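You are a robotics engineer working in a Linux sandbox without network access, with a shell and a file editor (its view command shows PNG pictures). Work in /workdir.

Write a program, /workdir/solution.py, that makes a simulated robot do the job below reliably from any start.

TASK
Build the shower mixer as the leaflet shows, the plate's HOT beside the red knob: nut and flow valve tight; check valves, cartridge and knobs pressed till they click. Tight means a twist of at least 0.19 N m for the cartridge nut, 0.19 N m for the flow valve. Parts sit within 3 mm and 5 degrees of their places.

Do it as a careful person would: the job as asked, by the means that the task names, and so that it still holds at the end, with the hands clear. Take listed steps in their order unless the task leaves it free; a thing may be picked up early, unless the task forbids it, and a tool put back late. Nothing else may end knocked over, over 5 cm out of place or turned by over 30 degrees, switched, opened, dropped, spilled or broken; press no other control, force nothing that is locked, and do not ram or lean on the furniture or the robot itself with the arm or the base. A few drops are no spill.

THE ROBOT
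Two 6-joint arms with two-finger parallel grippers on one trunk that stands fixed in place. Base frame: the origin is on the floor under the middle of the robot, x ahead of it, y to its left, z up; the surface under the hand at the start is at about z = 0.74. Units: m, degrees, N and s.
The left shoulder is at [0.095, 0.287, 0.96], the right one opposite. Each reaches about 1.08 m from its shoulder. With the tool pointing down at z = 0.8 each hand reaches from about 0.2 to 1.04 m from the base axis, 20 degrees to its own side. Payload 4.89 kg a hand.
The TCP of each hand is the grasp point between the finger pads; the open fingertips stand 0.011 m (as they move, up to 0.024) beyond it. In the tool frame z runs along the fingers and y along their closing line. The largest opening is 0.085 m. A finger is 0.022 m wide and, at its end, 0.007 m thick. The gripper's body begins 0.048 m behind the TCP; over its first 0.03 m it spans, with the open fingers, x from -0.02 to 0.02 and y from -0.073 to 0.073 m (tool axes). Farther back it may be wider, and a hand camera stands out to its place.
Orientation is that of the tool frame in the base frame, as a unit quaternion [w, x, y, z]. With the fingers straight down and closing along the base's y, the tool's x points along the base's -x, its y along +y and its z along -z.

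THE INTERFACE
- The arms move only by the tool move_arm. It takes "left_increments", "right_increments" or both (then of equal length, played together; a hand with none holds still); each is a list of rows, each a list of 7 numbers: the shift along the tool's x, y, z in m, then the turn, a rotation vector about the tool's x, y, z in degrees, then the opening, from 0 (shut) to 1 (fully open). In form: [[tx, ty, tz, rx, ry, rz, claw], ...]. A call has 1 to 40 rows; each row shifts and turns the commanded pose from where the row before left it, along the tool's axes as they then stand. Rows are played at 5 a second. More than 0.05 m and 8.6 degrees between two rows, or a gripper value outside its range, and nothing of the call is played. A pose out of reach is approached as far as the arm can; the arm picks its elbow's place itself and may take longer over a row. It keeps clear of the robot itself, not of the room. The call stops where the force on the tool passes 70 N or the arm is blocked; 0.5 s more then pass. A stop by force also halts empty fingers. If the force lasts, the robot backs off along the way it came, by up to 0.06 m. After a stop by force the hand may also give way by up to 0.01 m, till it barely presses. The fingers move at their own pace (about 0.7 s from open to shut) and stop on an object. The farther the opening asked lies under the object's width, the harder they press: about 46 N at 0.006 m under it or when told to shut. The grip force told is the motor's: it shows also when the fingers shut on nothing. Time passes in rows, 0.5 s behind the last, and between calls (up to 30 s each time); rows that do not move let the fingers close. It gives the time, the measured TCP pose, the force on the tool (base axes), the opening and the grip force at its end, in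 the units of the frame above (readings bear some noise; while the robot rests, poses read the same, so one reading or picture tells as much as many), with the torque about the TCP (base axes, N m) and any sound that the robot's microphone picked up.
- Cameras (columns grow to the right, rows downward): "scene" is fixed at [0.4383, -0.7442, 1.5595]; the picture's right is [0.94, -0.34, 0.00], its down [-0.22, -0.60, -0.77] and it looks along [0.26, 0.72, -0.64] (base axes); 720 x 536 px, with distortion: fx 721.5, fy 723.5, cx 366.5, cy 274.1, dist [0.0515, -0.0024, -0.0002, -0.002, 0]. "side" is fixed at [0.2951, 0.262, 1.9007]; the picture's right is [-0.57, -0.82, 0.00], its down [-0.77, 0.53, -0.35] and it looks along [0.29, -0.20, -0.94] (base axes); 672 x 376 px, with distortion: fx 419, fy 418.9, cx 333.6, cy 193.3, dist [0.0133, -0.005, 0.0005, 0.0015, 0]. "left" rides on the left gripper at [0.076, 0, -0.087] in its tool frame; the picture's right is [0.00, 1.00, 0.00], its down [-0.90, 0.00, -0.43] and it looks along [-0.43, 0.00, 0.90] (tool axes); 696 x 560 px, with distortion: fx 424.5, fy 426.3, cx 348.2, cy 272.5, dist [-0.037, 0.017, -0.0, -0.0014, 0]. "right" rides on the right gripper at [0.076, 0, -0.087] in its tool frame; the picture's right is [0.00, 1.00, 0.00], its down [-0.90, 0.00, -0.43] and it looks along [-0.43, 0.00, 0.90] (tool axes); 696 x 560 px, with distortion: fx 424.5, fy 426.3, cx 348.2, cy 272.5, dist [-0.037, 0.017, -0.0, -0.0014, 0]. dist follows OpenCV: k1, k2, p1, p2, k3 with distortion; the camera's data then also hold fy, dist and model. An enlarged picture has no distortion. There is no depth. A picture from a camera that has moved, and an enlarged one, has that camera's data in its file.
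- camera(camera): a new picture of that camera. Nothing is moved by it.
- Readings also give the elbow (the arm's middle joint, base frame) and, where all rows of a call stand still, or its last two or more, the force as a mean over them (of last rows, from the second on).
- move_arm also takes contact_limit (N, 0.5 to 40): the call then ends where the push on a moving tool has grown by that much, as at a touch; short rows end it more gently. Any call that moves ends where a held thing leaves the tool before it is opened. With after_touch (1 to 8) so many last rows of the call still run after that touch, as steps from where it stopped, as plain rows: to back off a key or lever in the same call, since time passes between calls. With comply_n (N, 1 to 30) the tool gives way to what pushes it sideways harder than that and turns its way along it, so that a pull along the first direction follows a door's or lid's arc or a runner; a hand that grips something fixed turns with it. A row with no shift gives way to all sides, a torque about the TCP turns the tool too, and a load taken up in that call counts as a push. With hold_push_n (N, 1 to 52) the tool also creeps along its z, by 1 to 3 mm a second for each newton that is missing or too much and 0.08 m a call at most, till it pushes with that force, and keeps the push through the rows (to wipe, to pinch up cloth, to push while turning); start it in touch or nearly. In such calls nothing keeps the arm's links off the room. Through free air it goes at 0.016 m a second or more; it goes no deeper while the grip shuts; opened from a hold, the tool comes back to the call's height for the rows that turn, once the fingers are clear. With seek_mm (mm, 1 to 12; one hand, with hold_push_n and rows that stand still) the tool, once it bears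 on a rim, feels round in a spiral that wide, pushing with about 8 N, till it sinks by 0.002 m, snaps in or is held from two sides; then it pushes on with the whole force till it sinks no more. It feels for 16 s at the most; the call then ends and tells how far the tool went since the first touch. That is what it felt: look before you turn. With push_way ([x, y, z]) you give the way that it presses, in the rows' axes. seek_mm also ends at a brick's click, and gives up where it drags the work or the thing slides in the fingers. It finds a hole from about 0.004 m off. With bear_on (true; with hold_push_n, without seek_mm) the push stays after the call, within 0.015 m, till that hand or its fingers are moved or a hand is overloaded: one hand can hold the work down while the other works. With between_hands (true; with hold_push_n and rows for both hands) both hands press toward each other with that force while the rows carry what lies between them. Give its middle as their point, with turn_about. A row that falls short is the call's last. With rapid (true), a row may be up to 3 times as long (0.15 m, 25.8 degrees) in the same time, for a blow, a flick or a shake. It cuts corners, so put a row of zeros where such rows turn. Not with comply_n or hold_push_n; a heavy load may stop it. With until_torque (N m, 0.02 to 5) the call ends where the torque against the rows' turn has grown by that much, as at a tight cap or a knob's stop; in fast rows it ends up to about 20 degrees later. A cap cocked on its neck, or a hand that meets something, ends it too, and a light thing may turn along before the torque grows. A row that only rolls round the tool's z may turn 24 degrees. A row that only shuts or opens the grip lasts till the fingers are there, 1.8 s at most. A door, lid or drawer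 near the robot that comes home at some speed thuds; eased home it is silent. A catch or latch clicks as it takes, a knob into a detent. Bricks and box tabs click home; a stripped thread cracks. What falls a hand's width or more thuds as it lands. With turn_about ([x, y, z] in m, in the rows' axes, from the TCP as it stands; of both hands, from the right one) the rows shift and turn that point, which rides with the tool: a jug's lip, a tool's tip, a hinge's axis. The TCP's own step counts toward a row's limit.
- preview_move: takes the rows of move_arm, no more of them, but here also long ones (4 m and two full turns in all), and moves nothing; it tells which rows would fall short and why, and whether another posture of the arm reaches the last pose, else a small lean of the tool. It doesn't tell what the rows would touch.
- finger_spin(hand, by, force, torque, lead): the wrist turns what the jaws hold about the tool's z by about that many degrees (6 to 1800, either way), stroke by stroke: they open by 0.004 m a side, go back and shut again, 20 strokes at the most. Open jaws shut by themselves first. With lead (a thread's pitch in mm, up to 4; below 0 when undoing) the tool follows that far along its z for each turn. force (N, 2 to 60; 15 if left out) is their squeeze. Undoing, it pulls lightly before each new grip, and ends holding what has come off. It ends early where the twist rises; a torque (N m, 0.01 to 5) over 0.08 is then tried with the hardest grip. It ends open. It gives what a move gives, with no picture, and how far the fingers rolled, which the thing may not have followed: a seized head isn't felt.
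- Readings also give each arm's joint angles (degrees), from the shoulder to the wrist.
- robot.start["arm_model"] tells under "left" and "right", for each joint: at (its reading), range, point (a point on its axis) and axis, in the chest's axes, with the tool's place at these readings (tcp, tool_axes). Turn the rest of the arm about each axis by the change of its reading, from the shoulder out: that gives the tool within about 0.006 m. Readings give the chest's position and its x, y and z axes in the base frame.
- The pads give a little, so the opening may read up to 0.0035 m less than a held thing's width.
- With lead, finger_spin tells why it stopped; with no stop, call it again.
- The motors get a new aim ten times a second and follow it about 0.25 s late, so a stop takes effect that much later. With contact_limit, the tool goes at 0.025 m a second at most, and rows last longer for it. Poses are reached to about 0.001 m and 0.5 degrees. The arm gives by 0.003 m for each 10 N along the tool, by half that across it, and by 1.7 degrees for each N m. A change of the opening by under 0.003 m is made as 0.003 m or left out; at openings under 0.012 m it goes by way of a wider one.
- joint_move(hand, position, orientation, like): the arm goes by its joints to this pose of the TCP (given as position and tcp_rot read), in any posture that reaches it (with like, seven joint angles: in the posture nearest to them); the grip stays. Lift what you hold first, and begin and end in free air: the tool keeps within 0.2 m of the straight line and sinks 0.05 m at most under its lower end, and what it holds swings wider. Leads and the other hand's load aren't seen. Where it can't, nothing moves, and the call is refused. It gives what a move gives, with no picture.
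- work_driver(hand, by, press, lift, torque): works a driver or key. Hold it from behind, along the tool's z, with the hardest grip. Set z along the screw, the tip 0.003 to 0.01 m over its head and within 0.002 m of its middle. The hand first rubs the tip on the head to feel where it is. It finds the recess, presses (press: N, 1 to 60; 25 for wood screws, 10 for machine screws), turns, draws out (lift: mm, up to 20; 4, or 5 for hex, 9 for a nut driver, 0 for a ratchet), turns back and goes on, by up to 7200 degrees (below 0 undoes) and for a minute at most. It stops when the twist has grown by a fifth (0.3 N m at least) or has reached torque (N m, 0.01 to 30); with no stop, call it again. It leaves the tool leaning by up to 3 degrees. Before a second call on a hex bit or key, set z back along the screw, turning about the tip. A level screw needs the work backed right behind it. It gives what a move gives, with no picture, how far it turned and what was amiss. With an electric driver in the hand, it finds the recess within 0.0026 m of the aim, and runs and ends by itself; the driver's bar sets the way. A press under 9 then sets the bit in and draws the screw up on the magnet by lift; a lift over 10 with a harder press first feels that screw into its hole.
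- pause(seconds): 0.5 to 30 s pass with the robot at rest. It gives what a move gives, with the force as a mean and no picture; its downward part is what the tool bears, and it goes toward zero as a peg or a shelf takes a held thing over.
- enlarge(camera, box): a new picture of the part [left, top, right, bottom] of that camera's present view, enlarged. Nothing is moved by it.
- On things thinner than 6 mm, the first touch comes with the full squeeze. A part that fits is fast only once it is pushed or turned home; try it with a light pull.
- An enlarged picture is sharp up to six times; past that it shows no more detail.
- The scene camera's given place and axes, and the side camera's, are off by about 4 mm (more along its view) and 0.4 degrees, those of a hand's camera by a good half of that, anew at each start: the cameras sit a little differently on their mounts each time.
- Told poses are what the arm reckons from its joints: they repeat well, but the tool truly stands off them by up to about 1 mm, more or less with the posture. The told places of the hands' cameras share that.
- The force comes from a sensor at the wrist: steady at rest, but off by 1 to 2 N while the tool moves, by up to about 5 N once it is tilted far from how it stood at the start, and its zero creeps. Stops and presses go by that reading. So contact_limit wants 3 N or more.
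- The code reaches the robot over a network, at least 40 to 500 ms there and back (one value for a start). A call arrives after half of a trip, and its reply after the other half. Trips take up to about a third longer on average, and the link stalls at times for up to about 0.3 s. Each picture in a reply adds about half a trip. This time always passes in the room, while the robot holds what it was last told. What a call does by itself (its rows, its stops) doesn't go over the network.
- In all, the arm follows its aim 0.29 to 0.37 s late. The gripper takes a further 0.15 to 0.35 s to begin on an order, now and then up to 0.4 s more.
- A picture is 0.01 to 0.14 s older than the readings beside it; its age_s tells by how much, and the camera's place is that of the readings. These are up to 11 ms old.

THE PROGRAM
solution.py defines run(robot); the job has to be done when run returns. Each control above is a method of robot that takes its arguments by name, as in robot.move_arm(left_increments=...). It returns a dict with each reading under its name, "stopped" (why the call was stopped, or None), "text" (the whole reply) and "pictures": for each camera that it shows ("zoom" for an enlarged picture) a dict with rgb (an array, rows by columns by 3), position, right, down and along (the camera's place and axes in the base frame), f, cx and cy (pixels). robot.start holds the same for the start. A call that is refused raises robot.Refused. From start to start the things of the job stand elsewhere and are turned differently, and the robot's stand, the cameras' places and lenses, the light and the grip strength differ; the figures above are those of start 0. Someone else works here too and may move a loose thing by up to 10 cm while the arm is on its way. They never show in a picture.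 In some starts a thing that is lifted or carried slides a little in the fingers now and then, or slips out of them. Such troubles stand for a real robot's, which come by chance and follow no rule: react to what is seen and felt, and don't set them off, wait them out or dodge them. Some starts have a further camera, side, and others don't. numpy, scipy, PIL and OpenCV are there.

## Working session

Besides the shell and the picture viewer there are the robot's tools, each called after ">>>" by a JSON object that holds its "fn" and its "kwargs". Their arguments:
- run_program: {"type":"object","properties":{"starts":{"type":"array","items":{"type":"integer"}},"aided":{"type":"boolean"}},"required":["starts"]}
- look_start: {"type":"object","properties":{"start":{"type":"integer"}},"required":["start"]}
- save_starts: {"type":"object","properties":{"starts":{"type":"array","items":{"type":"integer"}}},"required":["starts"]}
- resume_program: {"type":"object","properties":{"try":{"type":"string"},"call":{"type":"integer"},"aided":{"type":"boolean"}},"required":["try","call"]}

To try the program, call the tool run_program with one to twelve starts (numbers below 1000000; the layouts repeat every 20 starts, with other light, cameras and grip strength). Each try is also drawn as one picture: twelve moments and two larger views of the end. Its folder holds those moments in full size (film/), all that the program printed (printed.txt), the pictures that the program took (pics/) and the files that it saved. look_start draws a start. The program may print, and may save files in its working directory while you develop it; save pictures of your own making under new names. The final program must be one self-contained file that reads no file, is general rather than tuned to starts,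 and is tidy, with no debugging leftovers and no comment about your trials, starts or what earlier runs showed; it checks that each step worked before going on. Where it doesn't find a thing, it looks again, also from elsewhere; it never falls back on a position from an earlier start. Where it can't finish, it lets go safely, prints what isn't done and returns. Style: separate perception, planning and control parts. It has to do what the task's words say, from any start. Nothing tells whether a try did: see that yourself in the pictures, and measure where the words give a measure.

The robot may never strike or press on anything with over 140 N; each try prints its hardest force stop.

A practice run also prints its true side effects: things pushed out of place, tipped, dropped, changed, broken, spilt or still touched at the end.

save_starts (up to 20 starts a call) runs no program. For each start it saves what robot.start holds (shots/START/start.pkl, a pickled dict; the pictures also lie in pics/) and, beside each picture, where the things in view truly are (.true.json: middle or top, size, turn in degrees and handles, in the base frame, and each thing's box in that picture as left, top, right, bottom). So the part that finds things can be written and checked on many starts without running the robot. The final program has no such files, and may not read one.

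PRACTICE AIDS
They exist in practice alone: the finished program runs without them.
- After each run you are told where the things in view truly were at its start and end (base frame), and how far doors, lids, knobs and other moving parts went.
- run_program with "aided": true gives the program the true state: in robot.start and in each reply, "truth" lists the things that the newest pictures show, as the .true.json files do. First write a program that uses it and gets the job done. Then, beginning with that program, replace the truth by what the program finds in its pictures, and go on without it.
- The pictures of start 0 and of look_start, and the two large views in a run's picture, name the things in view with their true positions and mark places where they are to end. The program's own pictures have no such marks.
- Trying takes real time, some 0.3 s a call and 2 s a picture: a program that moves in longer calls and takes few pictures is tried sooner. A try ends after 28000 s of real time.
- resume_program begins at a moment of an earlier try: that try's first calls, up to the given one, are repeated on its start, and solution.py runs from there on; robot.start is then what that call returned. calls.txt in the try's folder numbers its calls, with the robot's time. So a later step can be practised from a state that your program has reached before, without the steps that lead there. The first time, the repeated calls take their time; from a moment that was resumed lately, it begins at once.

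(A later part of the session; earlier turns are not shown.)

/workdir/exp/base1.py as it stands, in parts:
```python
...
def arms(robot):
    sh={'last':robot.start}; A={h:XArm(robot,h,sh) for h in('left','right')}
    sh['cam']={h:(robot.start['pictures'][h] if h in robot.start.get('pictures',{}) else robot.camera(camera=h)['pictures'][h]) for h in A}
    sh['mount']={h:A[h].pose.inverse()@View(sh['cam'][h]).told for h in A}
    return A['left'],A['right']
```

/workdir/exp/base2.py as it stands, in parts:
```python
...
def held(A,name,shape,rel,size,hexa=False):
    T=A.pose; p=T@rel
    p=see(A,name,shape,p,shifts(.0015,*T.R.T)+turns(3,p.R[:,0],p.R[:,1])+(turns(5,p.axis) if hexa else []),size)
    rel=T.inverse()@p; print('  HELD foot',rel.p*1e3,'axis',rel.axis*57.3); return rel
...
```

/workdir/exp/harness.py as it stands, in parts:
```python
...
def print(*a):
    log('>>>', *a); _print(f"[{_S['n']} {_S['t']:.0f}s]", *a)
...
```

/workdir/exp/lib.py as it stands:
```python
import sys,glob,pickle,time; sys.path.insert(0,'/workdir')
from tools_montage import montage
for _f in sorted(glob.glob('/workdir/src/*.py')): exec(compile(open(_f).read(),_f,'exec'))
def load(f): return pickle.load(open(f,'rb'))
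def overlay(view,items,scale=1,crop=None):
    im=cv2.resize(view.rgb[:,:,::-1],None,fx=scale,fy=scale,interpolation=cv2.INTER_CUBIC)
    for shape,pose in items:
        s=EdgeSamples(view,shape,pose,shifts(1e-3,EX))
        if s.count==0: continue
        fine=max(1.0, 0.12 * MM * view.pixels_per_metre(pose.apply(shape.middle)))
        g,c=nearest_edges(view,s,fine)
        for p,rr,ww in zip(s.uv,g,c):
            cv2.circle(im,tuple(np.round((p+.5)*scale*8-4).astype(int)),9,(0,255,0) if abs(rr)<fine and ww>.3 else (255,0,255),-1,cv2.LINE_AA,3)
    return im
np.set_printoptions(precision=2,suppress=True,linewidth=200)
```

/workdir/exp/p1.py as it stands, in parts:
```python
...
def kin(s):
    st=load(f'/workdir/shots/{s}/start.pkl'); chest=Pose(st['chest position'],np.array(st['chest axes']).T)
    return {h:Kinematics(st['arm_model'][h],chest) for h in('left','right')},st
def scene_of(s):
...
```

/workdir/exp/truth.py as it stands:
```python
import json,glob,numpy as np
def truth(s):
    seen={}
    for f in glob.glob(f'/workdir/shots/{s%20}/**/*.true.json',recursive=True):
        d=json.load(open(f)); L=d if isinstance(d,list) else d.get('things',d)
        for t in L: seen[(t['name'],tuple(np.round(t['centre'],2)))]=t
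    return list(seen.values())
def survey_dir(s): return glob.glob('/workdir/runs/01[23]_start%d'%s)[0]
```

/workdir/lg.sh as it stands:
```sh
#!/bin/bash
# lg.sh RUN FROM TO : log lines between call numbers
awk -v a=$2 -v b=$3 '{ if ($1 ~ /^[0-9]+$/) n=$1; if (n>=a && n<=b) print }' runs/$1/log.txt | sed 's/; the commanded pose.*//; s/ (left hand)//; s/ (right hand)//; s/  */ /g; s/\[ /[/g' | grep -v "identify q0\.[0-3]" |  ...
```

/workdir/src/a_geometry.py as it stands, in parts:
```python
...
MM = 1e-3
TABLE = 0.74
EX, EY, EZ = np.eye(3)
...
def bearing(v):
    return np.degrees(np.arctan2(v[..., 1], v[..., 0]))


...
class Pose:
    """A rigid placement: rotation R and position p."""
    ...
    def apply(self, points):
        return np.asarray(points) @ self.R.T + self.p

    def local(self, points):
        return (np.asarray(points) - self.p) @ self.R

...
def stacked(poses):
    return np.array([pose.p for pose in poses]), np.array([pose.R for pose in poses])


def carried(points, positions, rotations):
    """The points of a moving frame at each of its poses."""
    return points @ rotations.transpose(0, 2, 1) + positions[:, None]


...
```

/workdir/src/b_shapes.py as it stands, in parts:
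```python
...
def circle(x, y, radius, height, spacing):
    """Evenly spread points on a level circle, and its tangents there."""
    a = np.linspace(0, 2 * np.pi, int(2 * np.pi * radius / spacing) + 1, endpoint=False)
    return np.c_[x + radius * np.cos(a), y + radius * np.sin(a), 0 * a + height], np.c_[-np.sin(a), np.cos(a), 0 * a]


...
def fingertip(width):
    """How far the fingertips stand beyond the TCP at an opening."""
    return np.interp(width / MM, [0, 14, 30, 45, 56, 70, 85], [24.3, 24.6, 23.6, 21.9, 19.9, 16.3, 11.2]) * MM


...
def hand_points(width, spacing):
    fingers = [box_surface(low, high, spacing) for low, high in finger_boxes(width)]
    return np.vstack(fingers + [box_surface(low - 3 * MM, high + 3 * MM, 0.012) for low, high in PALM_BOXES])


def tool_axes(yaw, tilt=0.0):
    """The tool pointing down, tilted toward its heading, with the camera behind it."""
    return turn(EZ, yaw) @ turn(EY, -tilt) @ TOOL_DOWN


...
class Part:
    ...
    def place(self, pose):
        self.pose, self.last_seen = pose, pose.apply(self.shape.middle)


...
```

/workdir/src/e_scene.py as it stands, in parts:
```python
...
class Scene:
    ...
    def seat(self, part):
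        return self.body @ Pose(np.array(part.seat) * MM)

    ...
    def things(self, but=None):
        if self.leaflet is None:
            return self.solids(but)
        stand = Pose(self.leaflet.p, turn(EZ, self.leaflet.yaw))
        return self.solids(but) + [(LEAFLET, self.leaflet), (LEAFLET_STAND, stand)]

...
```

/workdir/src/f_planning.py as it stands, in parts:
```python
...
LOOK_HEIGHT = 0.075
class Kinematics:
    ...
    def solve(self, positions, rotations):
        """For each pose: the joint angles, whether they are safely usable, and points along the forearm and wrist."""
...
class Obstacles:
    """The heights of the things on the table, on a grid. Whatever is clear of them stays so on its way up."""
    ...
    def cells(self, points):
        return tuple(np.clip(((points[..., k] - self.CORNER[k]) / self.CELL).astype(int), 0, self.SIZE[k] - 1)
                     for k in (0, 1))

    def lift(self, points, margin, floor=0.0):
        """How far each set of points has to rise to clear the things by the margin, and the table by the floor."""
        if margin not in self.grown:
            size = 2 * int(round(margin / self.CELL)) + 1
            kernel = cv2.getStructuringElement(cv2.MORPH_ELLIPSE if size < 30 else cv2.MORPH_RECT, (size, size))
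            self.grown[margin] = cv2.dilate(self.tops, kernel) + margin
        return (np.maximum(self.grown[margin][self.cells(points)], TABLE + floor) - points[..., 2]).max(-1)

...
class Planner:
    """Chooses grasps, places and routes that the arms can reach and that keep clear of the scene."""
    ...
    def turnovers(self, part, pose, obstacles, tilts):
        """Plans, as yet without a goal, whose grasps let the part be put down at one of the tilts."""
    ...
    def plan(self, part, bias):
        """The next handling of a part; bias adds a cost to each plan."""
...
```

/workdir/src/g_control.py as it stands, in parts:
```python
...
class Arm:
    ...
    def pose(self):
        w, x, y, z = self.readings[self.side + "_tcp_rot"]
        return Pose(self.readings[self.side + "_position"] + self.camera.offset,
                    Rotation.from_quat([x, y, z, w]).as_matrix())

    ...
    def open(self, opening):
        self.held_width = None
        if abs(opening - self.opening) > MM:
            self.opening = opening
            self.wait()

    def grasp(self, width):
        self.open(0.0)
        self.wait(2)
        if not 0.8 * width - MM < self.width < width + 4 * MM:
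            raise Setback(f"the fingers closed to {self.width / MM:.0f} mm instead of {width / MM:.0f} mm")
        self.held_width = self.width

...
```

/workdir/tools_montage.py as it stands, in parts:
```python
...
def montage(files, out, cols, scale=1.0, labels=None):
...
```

```bash
cd /workdir && ./lg.sh 014_start15 100 118; python3 - <<'E'
import pickle,glob
for n in (92,93,102,103,104,105,106,107):
    try: d=pickle.load(open(f'/workdir/runs/014_start15/v{n:04d}.pkl','rb'))
    except: continue
    print(n,[(t['centre'],t['yaw'],t['tilt']) for t in d['truth'] if t['name'].startswith('red c')])
E
python3 - <<'E'
import pickle
st=pickle.load(open('/workdir/shots/0/start.pkl','rb')); print(st['arm_model']['left']); print(st['text'][:1500])
E
```

```text
100 254s r travel<hunt<fit incr=2 p[518. 38.1 840.1] y-39 t0 F[0.4 0.3 -1.2] w0.0 
101 258s r travel<hunt<fit incr=16 p[494.3 13.4 988.2] y45 t11 F[0.1 0. -1.6] w85.3 
 plan red check valve at [551.7 88.2 746.7] y-55 t90.0: right cost13.3 fits=False tilt=90 grip13.4 grasp [558.3 78.7 767.3] y-55 t0 goal [489.2 76.1 746.7] y20 t90.0 cpu0.1
103 260s r travel<approach<fit incr=2 p[494.4 13.5 988.2] y45 t11 F[0. 0.1 -1.3] w85.3 
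104 265s r travel<approach<fit incr=19 p[559.9 78.3 851.3] y-55 t0 F[0.9 0.3 -0.9] w85.3 
 fit f0106_022_identify q0.75 [550.4 88.3 746.7] y-52 t90.0 moved[0.5 0.3 0. ] 0.2deg truth red check valve d[0.5 1.2 -0.3] y38.0 t90
 fit f0106_023_identify q0.46 [564.6 69.9 746.7] y128 t90.0 moved[0.6 0.2 0. ] 0.3deg truth red check valve d[0.6 1. -0.3] y38.0 t90
 plan red check valve at [550.4 88.3 746.7] y-52 t90.0: right cost12.6 fits=False tilt=90 grip13.4 grasp [557.5 79.2 767.3] y-52 t0 goal [489.2 76.1 746.7] y20 t90.0 cpu0.1
107 268s r wait<open<take incr=1 p[559.9 78.3 851.4] y-55 t0 F[0.7 0.4 -0.9] w27.5 
108 269s r take<handle<fit incr=2 p[557.9 78.8 851.2] y-52 t0 F[0.3 0.5 -0.7] w27.5 
109 274s r feel<take<handle incr=22 limi=4.0 p[558.5 79.4 768. ] y-52 t0 F[0. -0.3 -1.1] w27.5 
110 276s r wait<open<grasp incr=1 p[558.5 79.4 768. ] y-52 t0 F[0.1 -0.4 -1.1] w14.1 
111 277s r wait<grasp<take incr=2 p[558.5 79.4 768. ] y-52 t0 F[0. -0.5 -1.2] w14.1 
112 281s r travel<put_down<handle incr=15 p[500.4 78.9 779.7] y20 t0 F[0.7 0. -1.2] w14.1 
113 282s r feel<put_down<handle incr=2 limi=4.0 p[500.9 79.9 779.3] y20 t0 F[0.5 0.1 -1.1] w14.1 
 fit f0114_026_fit_in_hand q0.51 [489.4 76.4 758.5] y19 t90.0 moved[0.1 0.3 0.5] 1.1deg truth red check valve d[0.3 1.2 -0.5] y110.0 t90
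115 283s r feel<put_down<handle incr=2 limi=4.0 p[500.7 80. 775.5] y21 t0 F[0.5 -0.2 -0.9] w14.1 
116 285s r feel<put_down<handle incr=9 limi=4.0 p[500.6 79.9 767.9] y21 t0 F[-0.2 0. 0.2] w14.1 @ 7: touch
117 287s r feel<put_down<handle incr=5 limi=4.0 p[500.5 79.9 767.9] y21 t0 F[-0.2 -0.2 0.1] w14.1 @ 3: touch
118 288s r wait<open<put_down incr=1 p[500.5 79.9 767.9] y21 t0 F[0.1 -0.4 -1.2] w27.3 
92 [([0.517, 0.037, 0.747], 141.0, 90)]
93 [([0.517, 0.037, 0.747], 141.0, 90)]
102 [([0.557, 0.078, 0.747], 38.0, 90)]
105 [([0.557, 0.078, 0.747], 38.0, 90)]
106 [([0.557, 0.078, 0.747], 38.0, 90)]
{'at': [-14.78, 2.94, 0.0, 94.97, 97.88, 90.0, -14.78], 'range': [[-170.0, 170.0], [-95.0, 112.0], [0.0, 0.0], [2.0, 164.0], [-66.0, 273.0], [-170.0, 170.0], [-175.0, 175.0]], 'point': [[0.06, 0.42, 0.0], [0.0952, 0.2866, 0.0], [0.0952, 0.2866, 0.0], [0.0828, 0.4188, 0.4244], [0.4583, 0.5178, 0.3705], [0.4907, 0.395, 0.3705], [0.5873, 0.4205, 0.2705]], 'axis': [[0.0, 0.0, -1.0], [-0.2551, 0.9669, 0.0], [0.0, 0.0, 0.0], [-0.2551, 0.9669, 0.0], [0.2551, -0.9669, 0.0], [0.9669, 0.2551, -0.0004], [0.0004, 0.0001, 1.0]], 'slides': [False, False, False, False, False, False, False], 'tcp': [0.5873, 0.4205, 0.1285], 'tool_axes': [[-1.0, 0.0001, 0.0004], [0.0001, 1.0, -0.0001], [-0.0004, -0.0001, -1.0]]}
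time: 0.0
left_position: [0.5874, 0.4203, 1.0885]
left_tcp_rot: [0.0, 0.0, 1.0, 0.0]
left_wrist_force: [0.0, 0.0, 0.0]
left_torque: [0.0, 0.0, 0.0]
left_width: 0.0853
left_finger_force: 0.0
left_joint angles: [-14.8, 2.9, 0.0, 95.0, 97.9, 90.0, -14.8]
left_elbow: [0.083, 0.4189, 1.3841]
right_position: [0.5475, -0.1213, 1.0974]
right_tcp_rot: [0.0, 0.0, 1.0, 0.001]
right_wrist_force: [0.0, 0.0, 0.0]
right_torque: [0.0, 0.0, 0.0]
right_width: 0.0853
right_finger_force: 0.0
right_joint angles: [17.9, 8.9, 0.0, 87.0, 96.0, 90.0, 18.0]
right_elbow: [0.1199, -0.393, 1.38]
chest position: [-0.0001, -0.0001, 0.9601]
chest axes: [[1.0, -0.0001, 0.0], [0.0001, 1.0, 0.0], [0.0, 0.0, 1.0]]
```

```bash
cd /workdir/exp && cat > p3.py <<'E'
from p1 import *
def why(pl,side,poses,opening,obs):
    positions, rotations = stacked(poses); arm=pl.arms[side]
    j,u,links=arm.solve(positions,rotations); u2=arm.solve(positions+LOOK_HEIGHT*EZ,rotations)[1]
    u3=obs.lift(links,Obstacles.LINK_RADIUS)<0
    pts=carried(hand_points(round(opening,3),4*MM),positions,rotations)
    l=obs.lift(pts,1.2*MM)
    return ''.join('R' if not a else 'r' if not b else 'L' if not c else 'H' if d>0 else '.' for a,b,c,d in zip(u,u2,u3,l))
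for s,name in ((6,'cover plate'),(7,'cover plate'),(16,'cover plate')):
    sc=scene_of(s); K,st=kin(s); pl=Planner(sc,K)
    for q in sc.parts:
        if q.name==name: break
        q.fitted=True
    obs=Obstacles(sc.things(but=q)); print(s,name,q.pose.p,q.pose.yaw,'body',sc.body.p,sc.body.yaw,'leaf',sc.leaflet.p)
    for grip in q.grips:
        at = np.array([0, grip.y, grip.tips]) * MM + fingertip(grip.width * MM) * EZ
        holds=[Pose(at,tool_axes(spin)) for spin in grip.spins]
        for side in K:
            print(grip.y,side[0],'grasp',why(pl,side,[q.pose@h for h in holds],.066,obs),'end',why(pl,side,[sc.seat(q)@h for h in holds],.071,obs))
ims=[]
for s in (7,11,13,2,17,19):
    sc=scene_of(s); obs=Obstacles(sc.things()); im=np.clip((obs.tops-.735)/.08*255,0,255).astype(np.uint8)[100:500,250:850][::-1,::-1]
    im=cv2.cvtColor(im,cv2.COLOR_GRAY2BGR)
    for q in sc.parts[:3]:
        c=obs.cells(q.pose.apply([0,0,q.shape.middle[2]*2])); cv2.circle(im,(int(849-c[1]),int(499-c[0])),2,(0,0,255),-1)
    ims.append(im); print(s,[(q.last_seen,bearing(q.pose.axis)) for q in sc.parts[:3]])
montage(ims,'../tmp/m.png',3,1,labels=(7,11,13,2,17,19))
E
python3 p3.py
```

```text
6 cover plate [ 0.9  -0.09  0.74] -18.726526814775482 body [0.75 0.2  0.74] 10.457707637977649 leaf [0.87 0.29 0.74]
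48.0 l grasp RRRRRRRRRRRRRRRRRRRRRRRR end ..........RRR...........
48.0 r grasp RRRRRRRRRRRRRRRRRRRRRRRR end RRRRRRRRRRRRRRRRRRRRRRRR
-48.0 l grasp RRRRRRRRRRRRRRRRRRRRRRRR end ..........RR............
-48.0 r grasp .............RRR........ end rrrrrrrrrrrrrRRrrrrrrrrr
7 cover plate [ 0.98 -0.23  0.74] -173.39221354974774 body [0.8  0.09 0.74] 2.4725108662803876 leaf [0.98 0.12 0.74]
48.0 l grasp RRRRRRRRRRRRRRRRRRRRRRRR end ..........RRR...........
48.0 r grasp RRRRRRRRRRRRRRRRRRRRRRRR end RRRRRRRRRRRRRRRRRRRRRRRR
-48.0 l grasp RRRRRRRRRRRRRRRRRRRRRRRR end ..........RR............
-48.0 r grasp RRRRRRRRRRRRRRRRRRRRRRRR end .............RR.........
16 cover plate [ 0.95 -0.03  0.74] 18.55957995874762 body [0.8  0.2  0.74] 6.479515960043869 leaf [0.93 0.34 0.74]
48.0 l grasp RRRRRRRRRRRRRRRRRRRRRRRR end ...........RR...........
48.0 r grasp RRRRRRRRRRRRRRRRRRRRRRRR end RRRRRRRRRRRRRRRRRRRRRRRR
-48.0 l grasp RRRRRRRRRRRRRRRRRRRRRRRR end ..........RRR...........
-48.0 r grasp RRRRRRRRRRRRRRRRRRRRRRRR end RRRRRRRRRRRRRRRRRRRRRRRR
7 [(array([0.64, 0.07, 0.75]), np.float64(150.38982610890008)), (array([0.66, 0.22, 0.75]), np.float64(-131.64386668837807)), (array([0.89, 0.04, 0.75]), np.float64(-129.24227369699813))]
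11 [(array([ 0.71, -0.23,  0.75]), np.float64(-95.51809988988241)), (array([0.52, 0.03, 0.75]), np.float64(-175.4571989519953)), (array([0.6 , 0.1 , 0.75]), np.float64(-57.89217104488817))]
13 [(array([ 0.59, -0.05,  0.75]), np.float64(-3.267865800906813)), (array([0.7 , 0.11, 0.75]), np.float64(126.8345819890848)), (array([ 0.7 , -0.1 ,  0.75]), np.float64(101.85840162654097))]
2 [(array([ 0.72, -0.23,  0.75]), np.float64(145.83035366927092)), (array([0.64, 0.06, 0.75]), np.float64(-54.44036773784614)), (array([ 0.87, -0.03,  0.75]), np.float64(-105.61611439128762))]
17 [(array([ 0.63, -0.22,  0.75]), np.float64(127.31278987994273)), (array([ 0.7 , -0.09,  0.75]), np.float64(139.68481779409097)), (array([ 0.72, -0.01,  0.75]), np.float64(-145.12037610862862))]
19 [(array([ 0.67, -0.06,  0.75]), np.float64(-3.0153865803276254)), (array([0.74, 0.28, 0.75]), np.float64(127.45940753239977)), (array([0.61, 0.06, 0.75]), np.float64(-61.53673664032124))]
```

View /workdir/tmp/m.png

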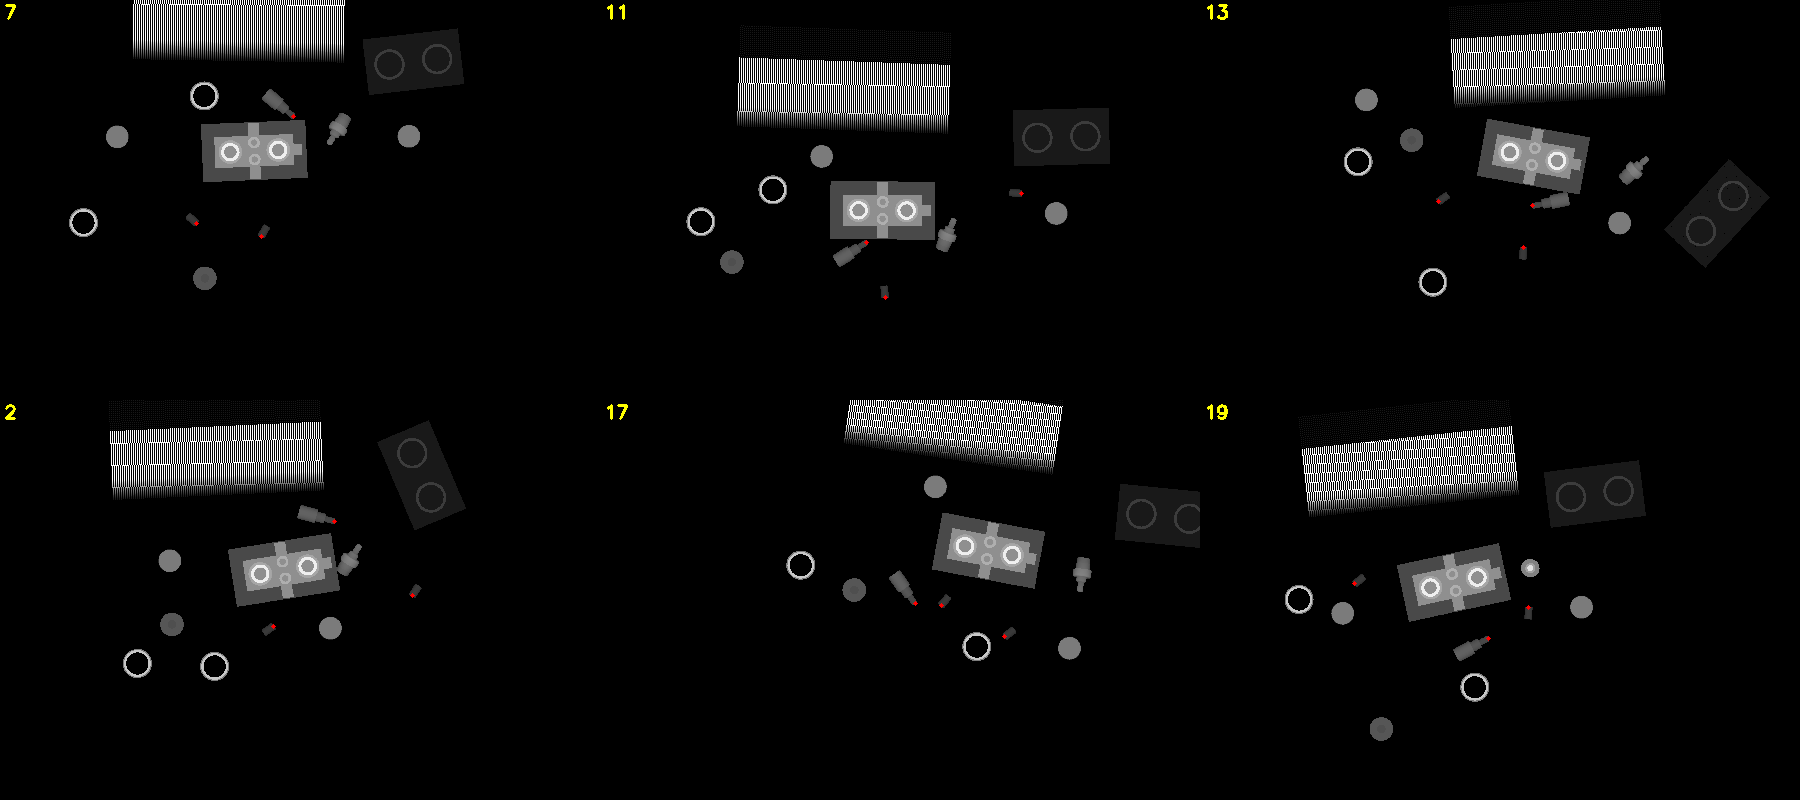

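```bash
cd /workdir/exp && cat > p4.py <<'E'
from p1 import *
_g=Planner.goal_on_table
def g(self, part, side, held, tilt, opening, start, obstacles, onward):
    n=[0,0]
    def on(goal):
        n[0]+=1; return onward(goal)
    r=_g(self, part, side, held, tilt, opening, start, obstacles, on)
    print('    goal',side,tilt,held.R[2,2].round(2),held.R[0,2].round(2),'onward calls',n[0],None if r is None else (r.p,bearing(r.axis)))
    return r
Planner.goal_on_table=g
for s,k in ((7,2),(11,2),(13,2),(2,1),(17,0),(6,7),(7,7),(16,7)):
    sc=scene_of(s); K,st=kin(s); pl=Planner(sc,K)
    for q in sc.parts[:k]: q.fitted=True
    q=sc.parts[k]
    for it in range(2):
        obs=Obstacles(sc.things(but=q))
        T=pl.turnovers(q,q.pose,obs,[t for t in q.rests if t<=90])
        print(s,q.name,q.last_seen,len(T),[(p.side[0],p.tilt,round(p.cost,1)) for p in T if p.tilt==0][:5],[(p.side[0],p.tilt,round(p.cost,1)) for p in T if p.tilt][:5])
        p=pl.plan(q,lambda p:0)
        if p is None or p.fits: break
        q.place(p.goal)
E
python3 p4.py
```

```text
7 cartridge [0.89 0.04 0.75] 0 [] []
11 cartridge [0.6  0.1  0.75] 0 [] []
13 cartridge [ 0.7  -0.1   0.75] 0 [] []
2 red check valve [0.64 0.06 0.75] 32 [('r', 0, np.float64(4.9)), ('l', 0, np.float64(5.0)), ('r', 0, np.float64(5.6)), ('l', 0, np.float64(5.7))] [('l', 90, np.float64(0.0)), ('r', 90, np.float64(0.3)), ('r', 90, np.float64(0.4)), ('l', 90, np.float64(0.7)), ('r', 90, np.float64(1.0))]
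    goal right 0 -0.64 -0.77 onward calls 0 None
    goal left 0 -0.64 -0.77 onward calls 0 None
    goal left 90 -0.0 -1.0 onward calls 1 (array([0.58, 0.05, 0.75]), np.float64(-19.999999999999993))
2 red check valve [0.59 0.05 0.75] 26 [('r', 0, np.float64(2.4)), ('l', 0, np.float64(2.4)), ('r', 0, np.float64(3.1)), ('l', 0, np.float64(3.1))] [('l', 90, np.float64(0.0)), ('r', 90, np.float64(0.1)), ('l', 90, np.float64(0.7)), ('r', 90, np.float64(0.8)), ('r', 90, np.float64(0.9))]
    goal right 0 -0.64 -0.77 onward calls 0 None
    goal left 0 -0.64 -0.77 onward calls 0 None
    goal left 90 -0.0 -1.0 onward calls 1 (array([0.58, 0.05, 0.75]), np.float64(-19.999999999999993))
17 blue check valve [ 0.63 -0.22  0.75] 16 [] [('r', 90, np.float64(0.1)), ('l', 90, np.float64(0.3)), ('r', 90, np.float64(0.8)), ('r', 90, np.float64(0.8)), ('l', 90, np.float64(1.0))]
    goal right 90 -0.0 1.0 onward calls 1 (array([ 0.66, -0.25,  0.75]), np.float64(-160.00000000000003))
17 blue check valve [ 0.65 -0.25  0.75] 20 [('r', 0, np.float64(4.1)), ('r', 0, np.float64(4.5))] [('r', 90, np.float64(0.0)), ('r', 90, np.float64(0.7)), ('l', 90, np.float64(0.9)), ('r', 90, np.float64(1.1)), ('r', 90, np.float64(1.1))]
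    goal right 0 -0.64 -0.77 onward calls 0 None
    goal right 90 -0.0 1.0 onward calls 1 (array([ 0.66, -0.25,  0.75]), np.float64(-160.00000000000003))
6 cover plate [ 0.9  -0.09  0.74] 0 [] []
7 cover plate [ 0.98 -0.23  0.74] 0 [] []
16 cover plate [ 0.95 -0.03  0.74] 0 [] []
```

```bash
cd /workdir/exp && cat > p5.py <<'E'
from p1 import *
exec(open('p3.py').read().split('for s,name')[0].split('\n',1)[1])
def rank(self, plans, obstacles):
    for p in plans:
        if p.opening<p.grip.width*MM+.008:
            pts=p.grasp.apply(hand_points(round(p.opening,3),4*MM)); obstacles.lift(pts,1.2*MM); need=np.maximum(obstacles.grown[1.2*MM][obstacles.cells(pts)],TABLE)-pts[:,2]; k=need.argmax()
            print(p.side[0],p.grip.width,p.tilt,round(180-p.grasp.tilt),why(self,p.side,[p.grasp],p.opening,obstacles),round(need[k]*1e3,1),p.grasp.local(pts[k])*1e3,pts[k]*1e3)
    return []
Planner.rank=rank
for s,k in ((11,2),):
    sc=scene_of(s); K,st=kin(s); pl=Planner(sc,K)
    for q in sc.parts[:k]: q.fitted=True
    q=sc.parts[k]; obs=Obstacles(sc.things(but=q)); print(sc.body.p)
    pl.turnovers(q,q.pose,obs,[t for t in q.rests if t<=90])
E
python3 p5.py
```

```text
[0.68 0.03 0.74]
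l 18 90 0 H 14.8 [-11.    16.25  23.91] [621.59  87.31 744.44]
r 18 90 0 H 14.8 [-11.    16.25  23.91] [621.59  87.31 744.44]
l 18 90 0 H 14.8 [  3.67 -20.    23.91] [620.86  95.52 744.44]
r 18 90 0 H 14.8 [  3.67 -20.    23.91] [620.86  95.52 744.44]
l 18 90 20 H 25.9 [-20.    44.5  -24.09] [658.19  82.13 785.27]
r 18 90 20 H 25.9 [-20.    44.5  -24.09] [658.19  82.13 785.27]
l 18 90 20 H 25.9 [ 20.   -44.5  -24.09] [658.19  82.13 785.27]
r 18 90 20 H 25.9 [ 20.   -44.5  -24.09] [658.19  82.13 785.27]
l 18 90 20 H 12.2 [ 3.67 20.   23.91] [620.1   96.75 747.03]
r 18 90 20 H 12.2 [ 3.67 20.   23.91] [620.1   96.75 747.03]
l 18 90 20 H 12.2 [ -3.67 -20.    23.91] [620.1   96.75 747.03]
r 18 90 20 H 12.2 [ -3.67 -20.    23.91] [620.1   96.75 747.03]
l 18 90 40 H 44.2 [-20.    44.5  -16.09] [660.34  78.71 766.96]
r 18 90 40 H 44.2 [-20.    44.5  -16.09] [660.34  78.71 766.96]
l 18 90 50 H 50.3 [-20.    44.5  -16.09] [660.6   78.29 760.92]
r 18 90 50 H 50.3 [-20.    44.5  -16.09] [660.6   78.29 760.92]
l 18 0 40 H 44.2 [-20.    44.5  -16.09] [660.34  78.71 766.96]
r 18 0 40 H 44.2 [-20.    44.5  -16.09] [660.34  78.71 766.96]
l 18 0 50 H 50.3 [-20.    44.5  -16.09] [660.6   78.29 760.92]
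r 18 0 50 H 50.3 [-20.    44.5  -16.09] [660.6   78.29 760.92]
l 26 90 0 H 8.6 [-11.    26.25  17.26] [620.22 108.3  750.59]
r 26 90 0 H 8.6 [-11.    26.25  17.26] [620.22 108.3  750.59]
l 26 90 0 H 8.6 [  7.33 -29.5   17.26] [621.03 113.13 750.59]
r 26 90 0 H 8.6 [  7.33 -29.5   17.26] [621.03 113.13 750.59]
l 26 90 20 H 10.0 [-11.    29.5   17.26] [622.69 110.48 749.19]
r 26 90 20 H 10.0 [-11.    29.5   17.26] [622.69 110.48 749.19]
l 26 90 20 H 10.0 [ 11.   -29.5   17.26] [622.69 110.48 749.19]
r 26 90 20 H 10.0 [ 11.   -29.5   17.26] [622.69 110.48 749.19]
l 26 90 20 H 3.5 [-7.33 29.5  17.26] [620.83 113.45 755.72]
r 26 90 20 H 3.5 [-7.33 29.5  17.26] [620.83 113.45 755.72]
l 26 90 20 H 3.5 [  7.33 -29.5   17.26] [620.83 113.45 755.72]
r 26 90 20 H 3.5 [  7.33 -29.5   17.26] [620.83 113.45 755.72]
l 26 90 40 H 23.8 [-23.    50.54 -45.  ] [662.42  86.75 787.44]
r 26 90 40 H 23.8 [-23.    50.54 -45.  ] [662.42  86.75 787.44]
l 26 90 50 H 34.4 [-20.    48.5  -40.74] [660.47  86.02 776.76]
r 26 90 50 H 34.4 [-20.    48.5  -40.74] [660.47  86.02 776.76]
l 26 0 40 H 23.8 [-23.    50.54 -45.  ] [662.42  86.75 787.44]
r 26 0 40 H 23.8 [-23.    50.54 -45.  ] [662.42  86.75 787.44]
l 26 0 50 H 34.4 [-20.    48.5  -40.74] [660.47  86.02 776.76]
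r 26 0 50 H 34.4 [-20.    48.5  -40.74] [660.47  86.02 776.76]
```

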